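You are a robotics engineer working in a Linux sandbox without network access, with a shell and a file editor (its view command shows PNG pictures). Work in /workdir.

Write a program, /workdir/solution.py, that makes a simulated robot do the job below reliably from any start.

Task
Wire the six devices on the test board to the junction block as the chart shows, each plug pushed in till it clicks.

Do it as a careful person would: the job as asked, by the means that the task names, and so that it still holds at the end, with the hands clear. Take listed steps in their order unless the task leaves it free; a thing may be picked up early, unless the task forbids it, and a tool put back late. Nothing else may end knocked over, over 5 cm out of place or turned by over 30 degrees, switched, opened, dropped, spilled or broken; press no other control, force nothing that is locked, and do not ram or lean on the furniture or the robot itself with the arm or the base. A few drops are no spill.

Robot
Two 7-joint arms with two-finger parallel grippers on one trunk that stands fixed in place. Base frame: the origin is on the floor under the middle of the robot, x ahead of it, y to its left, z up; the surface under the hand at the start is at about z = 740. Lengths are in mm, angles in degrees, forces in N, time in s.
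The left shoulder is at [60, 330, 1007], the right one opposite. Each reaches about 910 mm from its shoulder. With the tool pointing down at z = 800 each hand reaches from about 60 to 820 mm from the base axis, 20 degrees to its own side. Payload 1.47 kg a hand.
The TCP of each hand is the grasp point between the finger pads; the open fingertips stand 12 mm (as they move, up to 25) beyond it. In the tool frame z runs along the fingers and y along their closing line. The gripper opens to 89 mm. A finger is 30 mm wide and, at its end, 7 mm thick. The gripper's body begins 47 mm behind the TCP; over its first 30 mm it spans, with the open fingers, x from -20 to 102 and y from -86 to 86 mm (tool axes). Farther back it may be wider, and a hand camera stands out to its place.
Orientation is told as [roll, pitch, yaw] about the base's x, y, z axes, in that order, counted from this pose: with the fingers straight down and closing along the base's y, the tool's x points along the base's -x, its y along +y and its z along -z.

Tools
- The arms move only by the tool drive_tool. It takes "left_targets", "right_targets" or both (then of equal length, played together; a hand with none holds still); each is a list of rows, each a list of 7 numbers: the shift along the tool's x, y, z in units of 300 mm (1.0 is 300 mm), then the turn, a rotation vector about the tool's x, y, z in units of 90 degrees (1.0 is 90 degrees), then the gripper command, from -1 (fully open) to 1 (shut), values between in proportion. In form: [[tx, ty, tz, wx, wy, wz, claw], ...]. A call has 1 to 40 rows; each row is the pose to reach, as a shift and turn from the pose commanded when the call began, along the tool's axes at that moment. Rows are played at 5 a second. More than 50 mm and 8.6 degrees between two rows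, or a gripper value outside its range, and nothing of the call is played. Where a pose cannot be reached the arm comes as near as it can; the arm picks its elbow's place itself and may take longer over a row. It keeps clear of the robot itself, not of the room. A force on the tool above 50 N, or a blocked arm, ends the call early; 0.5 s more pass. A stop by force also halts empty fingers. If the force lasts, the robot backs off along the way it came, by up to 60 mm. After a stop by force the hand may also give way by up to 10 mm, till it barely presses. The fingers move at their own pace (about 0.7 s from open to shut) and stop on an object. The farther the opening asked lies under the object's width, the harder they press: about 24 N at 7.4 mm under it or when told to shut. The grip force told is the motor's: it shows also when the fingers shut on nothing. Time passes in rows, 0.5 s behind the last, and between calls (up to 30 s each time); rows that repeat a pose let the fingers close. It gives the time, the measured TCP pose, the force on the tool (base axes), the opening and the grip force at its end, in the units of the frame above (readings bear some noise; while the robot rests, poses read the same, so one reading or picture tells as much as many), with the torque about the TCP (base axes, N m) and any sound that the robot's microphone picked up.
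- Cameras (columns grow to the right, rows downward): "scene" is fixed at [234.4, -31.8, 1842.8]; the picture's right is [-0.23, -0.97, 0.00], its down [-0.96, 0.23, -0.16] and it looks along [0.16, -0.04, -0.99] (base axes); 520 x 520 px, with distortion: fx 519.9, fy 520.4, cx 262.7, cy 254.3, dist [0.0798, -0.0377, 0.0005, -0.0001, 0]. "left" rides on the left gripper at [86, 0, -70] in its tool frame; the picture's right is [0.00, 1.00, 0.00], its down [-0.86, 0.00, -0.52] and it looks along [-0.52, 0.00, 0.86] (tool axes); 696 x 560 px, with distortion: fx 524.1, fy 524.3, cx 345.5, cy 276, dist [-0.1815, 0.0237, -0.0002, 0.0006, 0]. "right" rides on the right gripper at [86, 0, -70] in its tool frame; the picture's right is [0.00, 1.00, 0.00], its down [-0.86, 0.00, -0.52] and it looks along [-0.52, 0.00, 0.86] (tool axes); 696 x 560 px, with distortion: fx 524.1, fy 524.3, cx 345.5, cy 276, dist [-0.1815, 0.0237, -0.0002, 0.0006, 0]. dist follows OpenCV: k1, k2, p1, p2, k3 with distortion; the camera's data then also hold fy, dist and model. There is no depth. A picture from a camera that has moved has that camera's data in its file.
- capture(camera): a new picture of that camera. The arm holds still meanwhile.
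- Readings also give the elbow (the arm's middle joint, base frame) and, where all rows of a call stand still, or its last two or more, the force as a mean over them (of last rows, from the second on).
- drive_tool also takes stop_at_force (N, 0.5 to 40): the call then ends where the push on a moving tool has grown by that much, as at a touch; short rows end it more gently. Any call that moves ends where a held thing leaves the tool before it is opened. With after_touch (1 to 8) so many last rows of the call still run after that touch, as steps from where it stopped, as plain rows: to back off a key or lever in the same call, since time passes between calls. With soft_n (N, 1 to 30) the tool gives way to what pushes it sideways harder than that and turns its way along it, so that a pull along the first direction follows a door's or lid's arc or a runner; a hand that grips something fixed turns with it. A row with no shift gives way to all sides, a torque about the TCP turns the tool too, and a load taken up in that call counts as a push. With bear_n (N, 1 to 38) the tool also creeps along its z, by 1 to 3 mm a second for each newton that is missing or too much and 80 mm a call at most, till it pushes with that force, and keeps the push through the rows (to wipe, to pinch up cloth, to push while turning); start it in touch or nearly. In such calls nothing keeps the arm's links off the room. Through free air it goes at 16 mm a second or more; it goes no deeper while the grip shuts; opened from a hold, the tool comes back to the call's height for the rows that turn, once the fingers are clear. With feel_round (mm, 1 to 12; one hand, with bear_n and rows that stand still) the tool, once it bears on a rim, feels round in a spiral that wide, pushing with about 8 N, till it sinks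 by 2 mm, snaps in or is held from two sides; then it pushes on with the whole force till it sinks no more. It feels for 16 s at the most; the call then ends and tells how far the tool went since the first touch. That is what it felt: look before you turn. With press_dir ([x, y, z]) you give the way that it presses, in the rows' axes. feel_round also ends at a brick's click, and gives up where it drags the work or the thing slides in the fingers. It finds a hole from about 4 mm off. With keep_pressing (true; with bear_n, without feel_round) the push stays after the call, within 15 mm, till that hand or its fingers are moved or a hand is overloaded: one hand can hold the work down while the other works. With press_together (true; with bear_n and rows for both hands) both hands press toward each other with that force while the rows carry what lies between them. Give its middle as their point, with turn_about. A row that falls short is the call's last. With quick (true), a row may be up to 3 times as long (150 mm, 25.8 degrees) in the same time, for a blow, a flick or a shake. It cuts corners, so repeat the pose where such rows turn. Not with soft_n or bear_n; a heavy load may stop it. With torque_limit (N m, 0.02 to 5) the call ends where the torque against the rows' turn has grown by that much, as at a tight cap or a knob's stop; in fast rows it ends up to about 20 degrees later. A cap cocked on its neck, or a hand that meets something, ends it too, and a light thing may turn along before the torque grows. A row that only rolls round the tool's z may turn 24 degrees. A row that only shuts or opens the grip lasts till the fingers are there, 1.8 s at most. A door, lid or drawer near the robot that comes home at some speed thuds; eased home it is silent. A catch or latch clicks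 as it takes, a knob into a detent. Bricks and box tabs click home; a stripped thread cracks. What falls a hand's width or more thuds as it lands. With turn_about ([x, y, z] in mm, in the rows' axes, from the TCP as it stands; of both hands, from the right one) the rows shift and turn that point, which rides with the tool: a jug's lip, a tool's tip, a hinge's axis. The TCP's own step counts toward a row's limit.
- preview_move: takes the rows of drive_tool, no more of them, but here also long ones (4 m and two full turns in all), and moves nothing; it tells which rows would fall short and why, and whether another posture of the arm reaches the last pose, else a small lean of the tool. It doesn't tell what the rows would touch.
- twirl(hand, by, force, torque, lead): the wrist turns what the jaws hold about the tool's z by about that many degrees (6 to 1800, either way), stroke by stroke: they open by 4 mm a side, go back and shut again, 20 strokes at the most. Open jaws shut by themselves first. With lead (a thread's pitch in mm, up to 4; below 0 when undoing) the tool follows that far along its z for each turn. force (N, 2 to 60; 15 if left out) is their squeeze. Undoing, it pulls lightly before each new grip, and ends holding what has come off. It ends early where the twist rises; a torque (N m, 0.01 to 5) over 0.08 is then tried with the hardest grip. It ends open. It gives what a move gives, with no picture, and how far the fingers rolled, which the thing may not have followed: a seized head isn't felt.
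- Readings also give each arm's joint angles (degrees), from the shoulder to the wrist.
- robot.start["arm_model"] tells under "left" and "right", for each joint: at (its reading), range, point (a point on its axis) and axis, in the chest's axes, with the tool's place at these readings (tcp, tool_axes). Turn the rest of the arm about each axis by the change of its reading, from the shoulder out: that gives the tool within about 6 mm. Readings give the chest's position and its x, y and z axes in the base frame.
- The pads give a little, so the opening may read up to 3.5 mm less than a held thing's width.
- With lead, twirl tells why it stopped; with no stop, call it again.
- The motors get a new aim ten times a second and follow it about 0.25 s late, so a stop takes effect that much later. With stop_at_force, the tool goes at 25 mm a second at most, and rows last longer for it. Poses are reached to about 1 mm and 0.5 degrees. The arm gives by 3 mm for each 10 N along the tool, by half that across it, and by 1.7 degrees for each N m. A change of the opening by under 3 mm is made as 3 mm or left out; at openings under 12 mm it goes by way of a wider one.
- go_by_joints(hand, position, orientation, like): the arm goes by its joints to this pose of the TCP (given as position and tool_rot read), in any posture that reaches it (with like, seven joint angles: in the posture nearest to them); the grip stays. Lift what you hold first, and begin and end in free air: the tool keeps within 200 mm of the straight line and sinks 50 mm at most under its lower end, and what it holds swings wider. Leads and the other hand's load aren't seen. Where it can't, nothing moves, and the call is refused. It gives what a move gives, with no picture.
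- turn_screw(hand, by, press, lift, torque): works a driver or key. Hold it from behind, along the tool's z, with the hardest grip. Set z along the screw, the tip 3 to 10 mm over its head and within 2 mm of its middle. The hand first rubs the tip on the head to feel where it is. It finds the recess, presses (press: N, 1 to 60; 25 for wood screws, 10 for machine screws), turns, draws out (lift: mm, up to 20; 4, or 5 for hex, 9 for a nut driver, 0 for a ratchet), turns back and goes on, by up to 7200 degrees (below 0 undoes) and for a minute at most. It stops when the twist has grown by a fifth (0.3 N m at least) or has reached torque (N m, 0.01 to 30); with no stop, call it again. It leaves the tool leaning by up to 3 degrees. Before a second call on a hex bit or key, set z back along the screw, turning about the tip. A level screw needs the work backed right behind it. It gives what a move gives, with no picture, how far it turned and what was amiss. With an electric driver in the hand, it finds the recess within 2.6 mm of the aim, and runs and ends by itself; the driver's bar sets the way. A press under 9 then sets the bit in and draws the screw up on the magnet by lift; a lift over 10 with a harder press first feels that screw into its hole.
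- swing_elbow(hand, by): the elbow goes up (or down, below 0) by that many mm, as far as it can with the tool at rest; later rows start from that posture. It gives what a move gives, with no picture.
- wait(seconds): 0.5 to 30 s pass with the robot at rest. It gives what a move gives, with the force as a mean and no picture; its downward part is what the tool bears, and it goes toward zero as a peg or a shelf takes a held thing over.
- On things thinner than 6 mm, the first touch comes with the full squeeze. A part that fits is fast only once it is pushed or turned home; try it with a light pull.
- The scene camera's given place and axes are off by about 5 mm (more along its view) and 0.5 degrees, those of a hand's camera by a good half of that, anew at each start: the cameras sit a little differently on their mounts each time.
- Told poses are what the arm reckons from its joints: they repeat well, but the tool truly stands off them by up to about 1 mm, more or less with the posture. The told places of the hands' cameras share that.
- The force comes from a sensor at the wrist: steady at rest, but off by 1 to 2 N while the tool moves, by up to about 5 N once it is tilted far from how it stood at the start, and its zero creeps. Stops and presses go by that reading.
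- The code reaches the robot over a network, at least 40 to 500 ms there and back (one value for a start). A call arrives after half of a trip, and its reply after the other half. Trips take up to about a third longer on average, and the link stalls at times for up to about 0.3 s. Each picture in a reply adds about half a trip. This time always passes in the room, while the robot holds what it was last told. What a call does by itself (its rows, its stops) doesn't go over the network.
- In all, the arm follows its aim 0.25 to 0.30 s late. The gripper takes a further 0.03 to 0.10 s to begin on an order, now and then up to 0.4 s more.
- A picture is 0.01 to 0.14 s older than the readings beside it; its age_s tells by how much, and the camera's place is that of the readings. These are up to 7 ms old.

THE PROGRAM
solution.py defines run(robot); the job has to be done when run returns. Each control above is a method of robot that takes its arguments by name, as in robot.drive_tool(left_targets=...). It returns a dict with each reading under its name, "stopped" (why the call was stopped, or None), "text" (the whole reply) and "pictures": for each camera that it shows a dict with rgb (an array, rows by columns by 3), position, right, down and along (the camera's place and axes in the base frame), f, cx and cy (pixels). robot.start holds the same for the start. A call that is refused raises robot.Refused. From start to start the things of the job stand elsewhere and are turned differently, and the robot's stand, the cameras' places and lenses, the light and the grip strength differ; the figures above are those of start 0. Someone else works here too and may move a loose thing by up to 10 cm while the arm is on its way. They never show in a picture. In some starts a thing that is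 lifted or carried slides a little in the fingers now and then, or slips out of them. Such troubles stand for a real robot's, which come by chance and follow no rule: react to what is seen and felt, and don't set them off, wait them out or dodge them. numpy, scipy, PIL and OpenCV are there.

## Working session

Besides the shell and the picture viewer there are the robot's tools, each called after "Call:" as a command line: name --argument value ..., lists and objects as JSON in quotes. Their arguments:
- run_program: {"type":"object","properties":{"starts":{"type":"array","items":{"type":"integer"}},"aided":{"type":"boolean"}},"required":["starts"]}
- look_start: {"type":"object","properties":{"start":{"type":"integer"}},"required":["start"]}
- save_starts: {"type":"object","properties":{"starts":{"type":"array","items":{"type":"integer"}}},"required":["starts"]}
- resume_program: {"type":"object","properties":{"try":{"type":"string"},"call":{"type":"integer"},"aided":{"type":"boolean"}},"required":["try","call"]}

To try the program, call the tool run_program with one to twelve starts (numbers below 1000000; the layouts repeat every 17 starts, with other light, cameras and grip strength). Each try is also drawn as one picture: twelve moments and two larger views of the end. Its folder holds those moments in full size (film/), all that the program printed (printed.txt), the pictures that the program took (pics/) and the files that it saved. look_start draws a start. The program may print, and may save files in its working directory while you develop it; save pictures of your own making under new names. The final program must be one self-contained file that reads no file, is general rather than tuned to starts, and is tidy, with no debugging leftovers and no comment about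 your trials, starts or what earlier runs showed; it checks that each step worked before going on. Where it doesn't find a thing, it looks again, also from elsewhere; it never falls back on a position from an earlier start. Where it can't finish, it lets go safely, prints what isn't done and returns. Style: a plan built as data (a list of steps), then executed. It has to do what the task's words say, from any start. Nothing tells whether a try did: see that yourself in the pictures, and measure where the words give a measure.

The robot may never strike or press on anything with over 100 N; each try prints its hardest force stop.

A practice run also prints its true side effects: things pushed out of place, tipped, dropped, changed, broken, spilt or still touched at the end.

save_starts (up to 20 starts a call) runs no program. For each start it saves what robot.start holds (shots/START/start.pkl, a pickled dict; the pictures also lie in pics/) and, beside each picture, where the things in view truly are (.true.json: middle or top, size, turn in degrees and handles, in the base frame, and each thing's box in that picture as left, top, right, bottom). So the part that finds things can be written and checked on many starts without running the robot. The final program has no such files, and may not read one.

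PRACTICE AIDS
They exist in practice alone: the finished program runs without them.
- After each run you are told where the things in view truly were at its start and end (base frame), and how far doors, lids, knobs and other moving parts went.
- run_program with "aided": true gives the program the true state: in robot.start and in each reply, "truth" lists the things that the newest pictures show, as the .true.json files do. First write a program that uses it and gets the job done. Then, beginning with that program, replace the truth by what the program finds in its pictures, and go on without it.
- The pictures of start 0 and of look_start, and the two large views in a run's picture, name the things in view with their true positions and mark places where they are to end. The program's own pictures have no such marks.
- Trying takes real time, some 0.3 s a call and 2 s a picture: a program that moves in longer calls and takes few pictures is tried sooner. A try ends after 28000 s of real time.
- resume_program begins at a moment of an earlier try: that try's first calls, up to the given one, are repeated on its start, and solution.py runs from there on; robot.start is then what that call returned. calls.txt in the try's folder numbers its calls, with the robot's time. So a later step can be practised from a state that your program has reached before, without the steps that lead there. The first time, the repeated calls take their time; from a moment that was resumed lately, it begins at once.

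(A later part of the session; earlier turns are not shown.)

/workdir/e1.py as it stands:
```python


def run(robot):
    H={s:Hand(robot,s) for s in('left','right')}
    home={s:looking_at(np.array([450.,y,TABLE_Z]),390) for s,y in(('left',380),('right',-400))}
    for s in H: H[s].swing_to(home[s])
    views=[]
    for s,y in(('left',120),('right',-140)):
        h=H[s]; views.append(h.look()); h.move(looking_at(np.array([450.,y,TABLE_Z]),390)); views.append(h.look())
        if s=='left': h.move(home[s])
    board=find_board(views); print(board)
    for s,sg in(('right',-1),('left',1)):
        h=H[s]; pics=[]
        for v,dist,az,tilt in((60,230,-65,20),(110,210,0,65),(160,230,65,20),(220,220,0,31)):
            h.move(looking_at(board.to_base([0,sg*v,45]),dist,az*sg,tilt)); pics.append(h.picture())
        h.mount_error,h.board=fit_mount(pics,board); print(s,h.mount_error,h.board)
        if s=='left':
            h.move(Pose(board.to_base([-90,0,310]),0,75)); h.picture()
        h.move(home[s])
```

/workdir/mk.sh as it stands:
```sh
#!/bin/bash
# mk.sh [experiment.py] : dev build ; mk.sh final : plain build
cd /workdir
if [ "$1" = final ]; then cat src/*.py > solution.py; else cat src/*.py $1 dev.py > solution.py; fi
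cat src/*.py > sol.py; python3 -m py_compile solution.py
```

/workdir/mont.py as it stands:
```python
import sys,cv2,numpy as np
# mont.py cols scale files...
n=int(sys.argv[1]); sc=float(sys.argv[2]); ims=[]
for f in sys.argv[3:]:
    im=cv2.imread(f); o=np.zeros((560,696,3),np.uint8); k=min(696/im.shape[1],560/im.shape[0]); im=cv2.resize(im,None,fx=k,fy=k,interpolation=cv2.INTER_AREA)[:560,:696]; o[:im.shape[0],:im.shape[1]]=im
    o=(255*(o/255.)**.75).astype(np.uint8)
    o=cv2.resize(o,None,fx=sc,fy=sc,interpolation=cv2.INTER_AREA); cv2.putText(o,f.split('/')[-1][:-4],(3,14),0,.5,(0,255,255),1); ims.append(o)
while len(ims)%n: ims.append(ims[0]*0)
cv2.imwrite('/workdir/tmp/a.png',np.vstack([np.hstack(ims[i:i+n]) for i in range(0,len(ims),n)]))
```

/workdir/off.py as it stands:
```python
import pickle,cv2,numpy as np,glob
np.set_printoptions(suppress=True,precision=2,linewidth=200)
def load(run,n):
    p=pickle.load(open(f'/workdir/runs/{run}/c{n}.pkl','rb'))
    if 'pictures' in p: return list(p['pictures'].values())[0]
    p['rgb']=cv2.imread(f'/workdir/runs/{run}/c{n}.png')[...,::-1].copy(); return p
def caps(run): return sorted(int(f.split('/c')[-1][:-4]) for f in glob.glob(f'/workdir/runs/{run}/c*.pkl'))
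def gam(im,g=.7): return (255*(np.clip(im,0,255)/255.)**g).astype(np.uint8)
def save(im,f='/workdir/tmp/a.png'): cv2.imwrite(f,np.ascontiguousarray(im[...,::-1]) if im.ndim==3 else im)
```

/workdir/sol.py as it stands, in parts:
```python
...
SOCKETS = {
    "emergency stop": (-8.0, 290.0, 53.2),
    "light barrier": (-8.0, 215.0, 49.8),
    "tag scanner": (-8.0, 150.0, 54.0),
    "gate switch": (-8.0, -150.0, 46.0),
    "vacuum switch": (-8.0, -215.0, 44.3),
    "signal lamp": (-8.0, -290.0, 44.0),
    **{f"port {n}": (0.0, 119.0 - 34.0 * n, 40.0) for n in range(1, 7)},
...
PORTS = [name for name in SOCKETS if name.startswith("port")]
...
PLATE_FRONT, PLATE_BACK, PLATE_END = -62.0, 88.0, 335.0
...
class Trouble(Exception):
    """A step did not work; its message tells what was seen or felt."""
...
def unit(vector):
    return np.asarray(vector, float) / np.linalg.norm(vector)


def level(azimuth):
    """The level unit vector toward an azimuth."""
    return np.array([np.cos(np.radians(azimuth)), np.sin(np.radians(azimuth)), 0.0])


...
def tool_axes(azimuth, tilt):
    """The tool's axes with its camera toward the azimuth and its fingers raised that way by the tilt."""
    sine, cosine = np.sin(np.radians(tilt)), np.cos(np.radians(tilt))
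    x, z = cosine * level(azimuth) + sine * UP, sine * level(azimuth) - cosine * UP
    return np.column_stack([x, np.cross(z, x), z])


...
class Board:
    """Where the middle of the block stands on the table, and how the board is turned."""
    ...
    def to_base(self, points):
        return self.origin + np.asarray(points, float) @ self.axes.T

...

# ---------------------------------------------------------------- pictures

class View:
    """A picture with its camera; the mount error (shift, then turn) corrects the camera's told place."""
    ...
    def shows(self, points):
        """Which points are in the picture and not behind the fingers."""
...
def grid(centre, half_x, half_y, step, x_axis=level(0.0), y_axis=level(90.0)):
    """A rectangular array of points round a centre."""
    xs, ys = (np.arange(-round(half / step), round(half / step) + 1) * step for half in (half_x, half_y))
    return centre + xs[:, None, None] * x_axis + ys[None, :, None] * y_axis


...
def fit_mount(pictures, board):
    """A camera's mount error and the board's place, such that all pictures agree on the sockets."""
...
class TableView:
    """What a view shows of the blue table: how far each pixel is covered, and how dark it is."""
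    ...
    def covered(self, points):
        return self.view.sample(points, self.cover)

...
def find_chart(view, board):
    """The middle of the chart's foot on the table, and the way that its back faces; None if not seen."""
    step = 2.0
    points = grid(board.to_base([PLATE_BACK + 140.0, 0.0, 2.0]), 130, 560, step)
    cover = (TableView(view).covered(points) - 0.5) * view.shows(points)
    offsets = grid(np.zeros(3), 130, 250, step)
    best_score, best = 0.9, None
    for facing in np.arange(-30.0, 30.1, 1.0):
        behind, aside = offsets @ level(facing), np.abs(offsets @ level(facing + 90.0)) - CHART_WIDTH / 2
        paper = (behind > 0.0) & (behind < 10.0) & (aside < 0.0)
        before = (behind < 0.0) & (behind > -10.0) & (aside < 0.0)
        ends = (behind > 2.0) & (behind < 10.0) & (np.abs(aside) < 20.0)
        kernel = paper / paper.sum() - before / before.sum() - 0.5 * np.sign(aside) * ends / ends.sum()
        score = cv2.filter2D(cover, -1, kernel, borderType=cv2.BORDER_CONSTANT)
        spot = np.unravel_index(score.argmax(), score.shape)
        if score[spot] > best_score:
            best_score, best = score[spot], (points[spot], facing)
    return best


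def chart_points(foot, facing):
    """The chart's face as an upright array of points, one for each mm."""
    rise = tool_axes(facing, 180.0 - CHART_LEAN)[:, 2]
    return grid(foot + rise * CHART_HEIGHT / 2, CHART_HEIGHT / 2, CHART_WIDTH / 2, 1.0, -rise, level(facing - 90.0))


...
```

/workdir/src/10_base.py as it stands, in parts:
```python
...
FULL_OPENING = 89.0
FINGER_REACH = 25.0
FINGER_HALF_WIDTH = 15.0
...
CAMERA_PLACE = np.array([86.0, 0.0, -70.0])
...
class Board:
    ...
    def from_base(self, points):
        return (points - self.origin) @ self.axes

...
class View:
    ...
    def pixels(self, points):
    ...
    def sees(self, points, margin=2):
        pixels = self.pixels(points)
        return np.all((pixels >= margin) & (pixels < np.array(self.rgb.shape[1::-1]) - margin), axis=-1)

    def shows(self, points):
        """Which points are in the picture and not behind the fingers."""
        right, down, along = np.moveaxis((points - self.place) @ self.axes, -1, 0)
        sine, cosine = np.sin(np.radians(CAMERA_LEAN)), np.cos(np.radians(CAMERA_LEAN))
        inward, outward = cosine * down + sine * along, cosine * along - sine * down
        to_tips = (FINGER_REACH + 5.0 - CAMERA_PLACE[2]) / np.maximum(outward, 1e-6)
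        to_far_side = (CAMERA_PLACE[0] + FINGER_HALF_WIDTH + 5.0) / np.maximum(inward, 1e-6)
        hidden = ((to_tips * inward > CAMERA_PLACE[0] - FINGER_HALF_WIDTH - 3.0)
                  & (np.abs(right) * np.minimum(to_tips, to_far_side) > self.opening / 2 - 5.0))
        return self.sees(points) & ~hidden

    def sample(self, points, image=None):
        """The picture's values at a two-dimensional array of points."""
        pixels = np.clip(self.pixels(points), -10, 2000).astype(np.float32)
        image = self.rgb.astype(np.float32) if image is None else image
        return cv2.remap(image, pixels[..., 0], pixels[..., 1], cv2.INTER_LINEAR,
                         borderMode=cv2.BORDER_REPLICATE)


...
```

View /workdir/tmp/a.png

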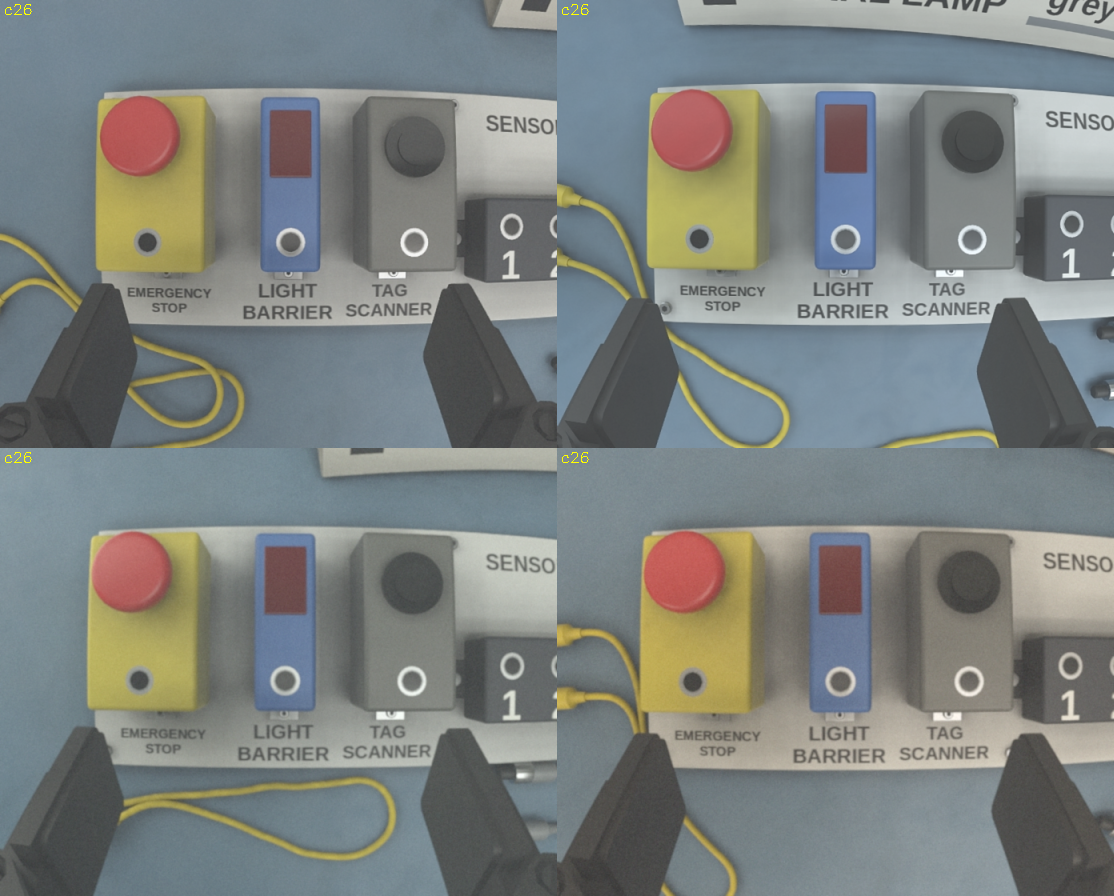

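```bash
cd /workdir && python3 mont.py 2 0.8 runs/006_start1/c28.png runs/006_start4/c28.png runs/006_start6/c28.png runs/006_start14/c28.png
```

```text
(no output)
```

View /workdir/tmp/a.png

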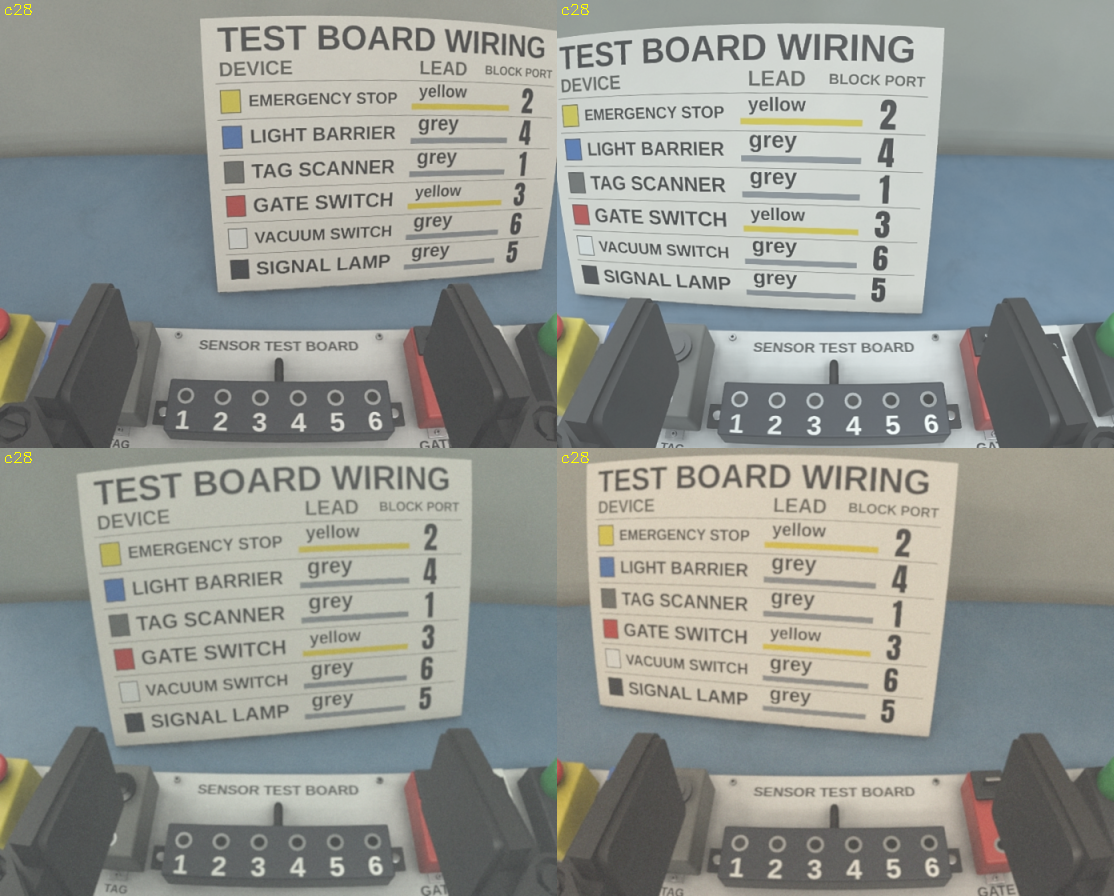

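```bash
cd /workdir && cat > t5.py <<'EOF'
from sol import *
from off import *
import json,time,pickle,os
out=[]
for s,o in((1,(518,1)),(4,(618,51)),(6,(518,-1)),(14,(568,-150))):
    run=f'006_start{s}'; P=[load(run,n) for n in caps(run)]
    pics=[p for p in P if p['cam']=='left']
    me,b=fit_mount(pics[2:6],Board(np.array([*o,740.]),0))
    v=View(pics[6],me); tv=TableView(v)
    points = grid(b.to_base([PLATE_BACK + 140.0, 0.0, 2.0]), 130, 560, 2.)
    c=(tv.covered(points)-.5)*v.shows(points)
    out.append(((c+.5)*255).astype(np.uint8)[::-1,::-1]); print(find_chart(v,b))
save(np.vstack(out))
EOF
./mk.sh e1.py && python3 t5.py
```

```text
None
None
None
None
```

View /workdir/tmp/a.png

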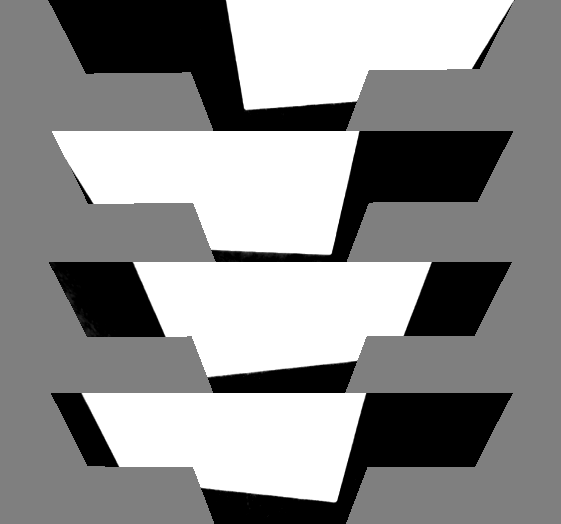

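```bash
cd /workdir && python3 - <<'EOF'
import re
s=open('src/10_base.py').read()
s=s.replace("""        to_tips = (FINGER_REACH + 5.0 - CAMERA_PLACE[2]) / np.maximum(outward, 1e-6)
""","""        reach = np.interp(self.opening, [45.0, FULL_OPENING], [FINGER_REACH, 12.0])
        to_tips = (reach + 2.0 - CAMERA_PLACE[2]) / np.maximum(outward, 1e-6)
""")
s=s.replace("CAMERA_PLACE[0] - FINGER_HALF_WIDTH - 3.0)","CAMERA_PLACE[0] - FINGER_HALF_WIDTH - 2.0)")
open('src/10_base.py','w').write(s)
s=open('src/30_chart.py').read()
s=s.replace("best_score, best = 0.9, None","best_score, best = 0.6, None")
open('src/30_chart.py','w').write(s)
EOF
cat > t5.py <<'EOF'
from sol import *
from off import *
import json,time
out=[]
for s,o in((1,(518,1)),(4,(618,51)),(6,(518,-1)),(14,(568,-150))):
    run=f'006_start{s}'; P=[load(run,n) for n in caps(run)]
    pics=[p for p in P if p['cam']=='left']
    me,b=fit_mount(pics[2:6],Board(np.array([*o,740.]),0))
    v=View(pics[6],me); t=time.time(); c=find_chart(v,b); print(c,b.from_base(c[0]),time.time()-t)
    out.append(gam(v.sample(chart_points(*c))))
im=gam(pics[6]['rgb']); pts=grid(np.array([600,-150,740.]),300,400,4).reshape(-1,3); u=v.pixels(pts[v.sees(pts)&~v.shows(pts)]).astype(int); im[u[:,1],u[:,0]]=(255,0,0)
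m=np.vstack([np.hstack(out[:2]),np.hstack(out[2:])])
save(np.hstack([m,cv2.resize(im,(696,m.shape[0]))]))
EOF
./mk.sh e1.py && python3 t5.py
```

```text
(array([ 674.47, -144.74,  741.96]), np.float64(5.0)) [ 155.8 -145.9    2. ] 0.26716017723083496
(array([738.33, 160.36, 741.45]), np.float64(-3.0)) [120.49 108.49   2.  ] 0.2632408142089844
(array([666.04, -32.84, 742.91]), np.float64(6.0)) [148.12 -30.32   2.  ] 0.25694870948791504
(array([730.22, -55.09, 742.26]), np.float64(-6.0)) [161.92  95.94   2.  ] 0.2547464370727539
```

View /workdir/tmp/a.png

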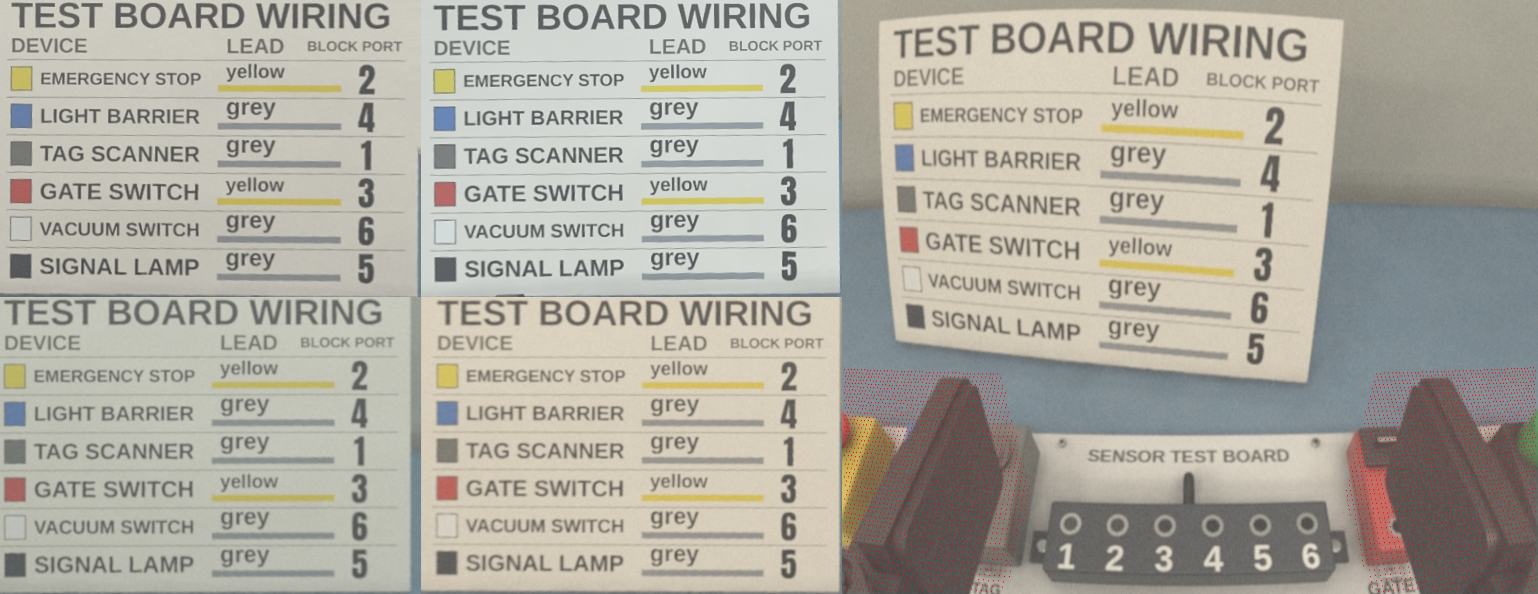

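```bash
cd /workdir && cat > src/30_chart.py <<'EOF'


# ---------------------------------------------------------------- the chart

CHART_WIDTH, CHART_HEIGHT, CHART_LEAN = 420.0, 297.0, 30.0
# Each row of the chart begins with a patch in its device's colour; here as shares of the paper's light.
DEVICE_COLOURS = {
    "emergency stop": (1.0, 0.9, 0.25),
    "light barrier": (0.3, 0.45, 0.85),
    "tag scanner": (0.45, 0.47, 0.48),
    "gate switch": (0.85, 0.3, 0.3),
    "vacuum switch": (1.0, 1.0, 1.0),
    "signal lamp": (0.25, 0.25, 0.27),
}
DIGITS = [
    ".###. .###. .###. ..##. ##### .###.",
    "####. ##.## ##.## ..##. ##... ##.##",
    "..##. ...## ...## .###. ####. ##...",
    "..##. ..##. ..##. .#.#. ##.## #####",
    "..##. .##.. ...## ##.#. ...## ##.##",
    "..##. ##... ##.## ##### ##.## ##.##",
    "..##. ##### .###. ...#. .###. .###.",
]


@dataclass
class Link:
    """One row of the chart."""
    device: str
    colour: str
    port: str


def find_chart(view, board):
    """The middle of the chart's foot on the table, and the way that its back faces."""
    step = 2.0
    points = grid(board.to_base([PLATE_BACK + 140.0, 0.0, 2.0]), 130, 560, step)
    cover = (TableView(view).covered(points) - 0.5) * view.shows(points)
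    offsets = grid(np.zeros(3), 130, 250, step)
    best_score, best = 0.6, None
    for facing in np.arange(-35.0, 35.1, 1.0):
        behind, aside = offsets @ level(facing), np.abs(offsets @ level(facing + 90.0)) - CHART_WIDTH / 2
        paper = (behind > 0.0) & (behind < 10.0) & (aside < 0.0)
        before = (behind < 0.0) & (behind > -10.0) & (aside < 0.0)
        ends = (behind > 2.0) & (behind < 10.0) & (np.abs(aside) < 20.0)
        kernel = paper / paper.sum() - before / before.sum() - 0.5 * np.sign(aside) * ends / ends.sum()
        score = cv2.filter2D(cover, -1, kernel, borderType=cv2.BORDER_CONSTANT)
        spot = np.unravel_index(score.argmax(), score.shape)
        if score[spot] > best_score:
            best_score, best = score[spot], (points[spot], facing)
    if best is None:
        raise Trouble("the chart is not in view")
    return best


def likeness_to_digits(ink):
    """How much a patch of ink looks like each of the digits 1 to 6."""
    def standard(patch):
        patch = cv2.GaussianBlur(cv2.resize(np.float32(patch), (15, 28), interpolation=cv2.INTER_AREA), (0, 0), 1.5)
        return unit((patch - patch.mean()).ravel())

    shapes = np.array([[list(word) for word in line.split()] for line in DIGITS]).swapaxes(0, 1) == "#"
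    return [standard(ink) @ standard(shape[:, shape.any(axis=0)]) for shape in shapes]


def read_chart(view, foot, facing):
    """The chart's rows: the patch tells the device, the bar the lead's colour and the digit the port."""
    rise = tool_axes(facing, 180.0 - CHART_LEAN)[:, 2]
    points = grid(foot + rise * CHART_HEIGHT / 2, CHART_HEIGHT / 2, CHART_WIDTH / 2 + 20.0, 1.0,
                  -rise, level(facing - 90.0))
    face = view.sample(points)
    paper = cv2.blur(cv2.morphologyEx(cv2.blur(face, (3, 3)), cv2.MORPH_CLOSE, np.ones((45, 45))), (15, 15))
    face = face / (paper + 1.0)
    labels, _ = ndimage.label(face.mean(axis=-1) < 0.6)
    boxes = [(rows, columns) for rows, columns in ndimage.find_objects(labels)
             if 22 < rows.stop - rows.start < 38 and 6 < columns.stop - columns.start < 25
             and rows.start > 45 and columns.start > 360 and view.shows(points[rows, columns]).all()]
    if len(boxes) != len(PORTS):
        raise Trouble("the chart's port numbers are not all legible")
    patches, colours = [], []
    for rows, columns in boxes:
        row, column = (rows.start + rows.stop) // 2, (columns.start + columns.stop) // 2
        patch = np.s_[row - 6:row + 7, column - 352:column - 339]
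        if not view.shows(points[patch]).all():
            raise Trouble("the chart's devices are not all in view")
        patches.append(np.median(face[patch], axis=(0, 1)))
        red, green, blue = np.median(face[row + 2:row + 17, column - 130:column - 40], axis=1).T
        colours.append("yellow" if np.max((red + green) / 2 - blue) > 0.25 else "grey")
    unlike = np.linalg.norm(np.array(patches)[:, None] - np.array(list(DEVICE_COLOURS.values())), axis=-1)
    likeness = np.array([likeness_to_digits(face[box].mean(axis=-1) < 0.6) for box in boxes])
    devices, ports = linear_sum_assignment(unlike)[1], likeness.argmax(axis=1)
    if len(set(ports)) < len(PORTS) or unlike[np.arange(len(boxes)), devices].max() > 0.35:
        raise Trouble("the chart's rows make no sense")
    return [Link(list(DEVICE_COLOURS)[device], colour, PORTS[port])
            for device, colour, port in zip(devices, colours, ports)]
EOF
cat > t5.py <<'EOF'
from sol import *
import sol
from off import *
import json,time
out=[]
ol=sol.likeness_to_digits
def lk(ink):
    r=ol(ink); print('   ',np.array(r)); out.append(cv2.resize(ink.astype(np.uint8)*255,(60,112),interpolation=0)); return r
sol.likeness_to_digits=lk
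ols=sol.linear_sum_assignment
def ls(u): print(np.sort(u,axis=1)[:,:2].T); return ols(u)
sol.linear_sum_assignment=ls
for s,o in((1,(518,1)),(4,(618,51)),(6,(518,-1)),(14,(568,-150))):
    run=f'006_start{s}'; P=[load(run,n) for n in caps(run)]
    pics=[p for p in P if p['cam']=='left']
    me,b=fit_mount(pics[2:6],Board(np.array([*o,740.]),0))
    v=View(pics[6],me); t=time.time(); c=find_chart(v,b)
    try: print([(l.device,l.colour,l.port) for l in read_chart(v,*c)])
    except Trouble as e: print(e)
save(np.hstack(out))
EOF
./mk.sh e1.py && python3 t5.py
```

```text
    [ 0.18  0.87  0.47 -0.19 -0.18 -0.2 ]
    [ 0.37 -0.17  0.15  0.86 -0.14  0.13]
    [ 0.94  0.08  0.54  0.1  -0.05 -0.26]
    [0.48 0.43 0.91 0.13 0.13 0.15]
    [-0.27 -0.15  0.15  0.04  0.51  0.91]
    [ 0.12 -0.1   0.38 -0.01  0.86  0.32]
[[0.14 0.11 0.03 0.1  0.02 0.14]
 [0.6  0.35 0.39 0.39 0.76 0.23]]
[('emergency stop', 'yellow', 'port 2'), ('light barrier', 'grey', 'port 4'), ('tag scanner', 'grey', 'port 1'), ('gate switch', 'yellow', 'port 3'), ('vacuum switch', 'grey', 'port 6'), ('signal lamp', 'grey', 'port 5')]
    [ 0.31  0.8   0.47 -0.25 -0.15 -0.21]
    [ 0.3  -0.15  0.16  0.89 -0.08  0.17]
    [ 0.94  0.08  0.54  0.08 -0.04 -0.25]
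    [0.54 0.5  0.93 0.06 0.11 0.13]
    [-0.16 -0.06  0.26  0.27  0.35  0.91]
    [ 0.03 -0.19  0.31 -0.02  0.85  0.38]
[[0.13 0.1  0.02 0.1  0.01 0.12]
 [0.61 0.35 0.38 0.39 0.76 0.24]]
[('emergency stop', 'yellow', 'port 2'), ('light barrier', 'grey', 'port 4'), ('tag scanner', 'grey', 'port 1'), ('gate switch', 'yellow', 'port 3'), ('vacuum switch', 'grey', 'port 6'), ('signal lamp', 'grey', 'port 5')]
    [ 0.28  0.82  0.5  -0.23 -0.14 -0.18]
    [ 0.4  -0.23  0.19  0.8  -0.01  0.16]
    [ 0.91  0.08  0.55  0.1  -0.   -0.22]
    [0.52 0.48 0.93 0.13 0.15 0.13]
    [-0.3  -0.11  0.17  0.03  0.42  0.88]
    [ 0.02 -0.1   0.32 -0.15  0.83  0.23]
[[0.17 0.14 0.07 0.15 0.01 0.15]
 [0.59 0.37 0.38 0.38 0.76 0.22]]
[('emergency stop', 'yellow', 'port 2'), ('light barrier', 'grey', 'port 4'), ('tag scanner', 'grey', 'port 1'), ('gate switch', 'yellow', 'port 3'), ('vacuum switch', 'grey', 'port 6'), ('signal lamp', 'grey', 'port 5')]
    [ 0.21  0.85  0.44 -0.26 -0.2  -0.25]
    [ 0.36 -0.16  0.16  0.82 -0.08  0.2 ]
    [ 0.95  0.06  0.54  0.11 -0.05 -0.25]
    [0.53 0.45 0.9  0.08 0.16 0.09]
    [-0.26 -0.09  0.15 -0.01  0.34  0.88]
    [ 0.13 -0.08  0.37  0.    0.81  0.25]
[[0.15 0.11 0.03 0.11 0.02 0.15]
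 [0.61 0.35 0.39 0.38 0.76 0.21]]
[('emergency stop', 'yellow', 'port 2'), ('light barrier', 'grey', 'port 4'), ('tag scanner', 'grey', 'port 1'), ('gate switch', 'yellow', 'port 3'), ('vacuum switch', 'grey', 'port 6'), ('signal lamp', 'grey', 'port 5')]
```

```bash
cd /workdir && python3 - <<'EOF'
s=open('src/30_chart.py').read()
s=s.replace('(1.0, 0.9, 0.25)','(0.97, 0.88, 0.35)').replace('(0.3, 0.45, 0.85)','(0.38, 0.52, 0.85)').replace('(0.85, 0.3, 0.3)','(0.83, 0.37, 0.37)').replace('(0.25, 0.25, 0.27)','(0.32, 0.32, 0.34)').replace('(0.45, 0.47, 0.48)','(0.48, 0.5, 0.5)')
open('src/30_chart.py','w').write(s)
EOF
cat > t6.py <<'EOF'
from sol import *
from off import *
import pickle,sys
out=[]
for s in map(int,sys.argv[1:]):
    st=pickle.load(open(f'shots/{s}/start.pkl','rb'))
    v=View(st['pictures']['scene'])
    pts=grid(np.array([450.,-20,745]),300,560,2.2)[::-1,::-1]
    im=gam(v.sample(pts)); cv2.putText(im,str(s),(3,14),0,.5,(255,255,0),1); out.append(im)
while len(out)%3: out.append(out[0]*0)
save(np.vstack([np.hstack(out[i:i+3]) for i in range(0,len(out),3)]))
EOF
python3 t6.py 0 1 2 3 4 5 6 7 8 9 10 11
```

```text
(no output)
```

View /workdir/tmp/a.png

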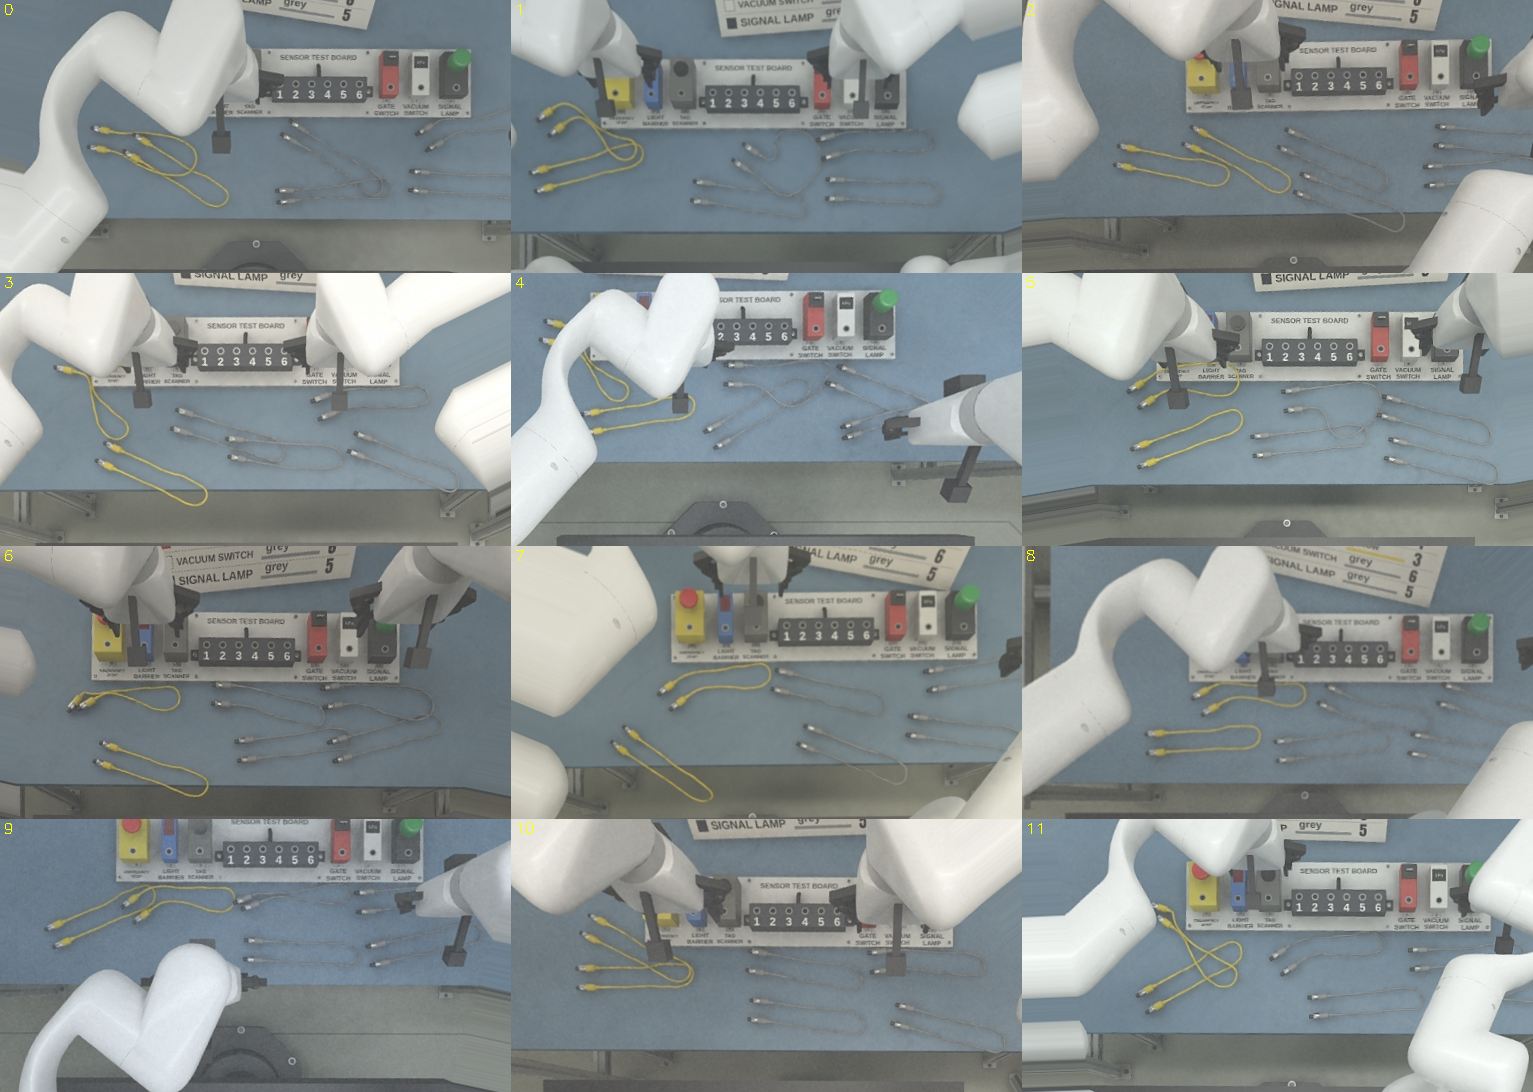

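```bash
cd /workdir && python3 - <<'EOF'
import pickle,numpy as np
st=pickle.load(open('shots/0/start.pkl','rb'))
print(st['arm_model']['left']['range'])
EOF
grep -n "drive_tool\|bear\|snap" runs/004_start0/printed.txt | head -5; sed -n 1,200p runs/004_start0/solution.py | grep -n "bear_n\|stop_at" ; python3 mont.py 2 0.8 runs/006_start14/film/07*.png runs/004_start0/film/0[489]*.png
```

```text
[[-175.0, 175.0], [-116.0, 118.0], [-175.0, 175.0], [-3.0, 181.0], [-175.0, 175.0], [-95.0, 178.0], [-175.0, 175.0]]
26:[l] t 36.9 cmd [537.9 140.  829.1] got [537.9, 140.0, 820.2] rot [1.1, 71.9, -178.7] F [-3.6, -0.5, 19.6] w 14.8 23.9 j [ 84  59 -43 146  35 -56  40] ['heard: snap']
117:    b.move('left',p,stop_at_force=3,step=5); b.cap('left')
125:    b.move('left',S+[0,0,-12]-R2@tipT,R2,step=2,stop_at_force=4); b.cap('left')
126:    b.move('left',hold=15,bear_n=20,press_dir=list(R2.T@[0,0,-1])); b.cap('left');b.cap('right')
```

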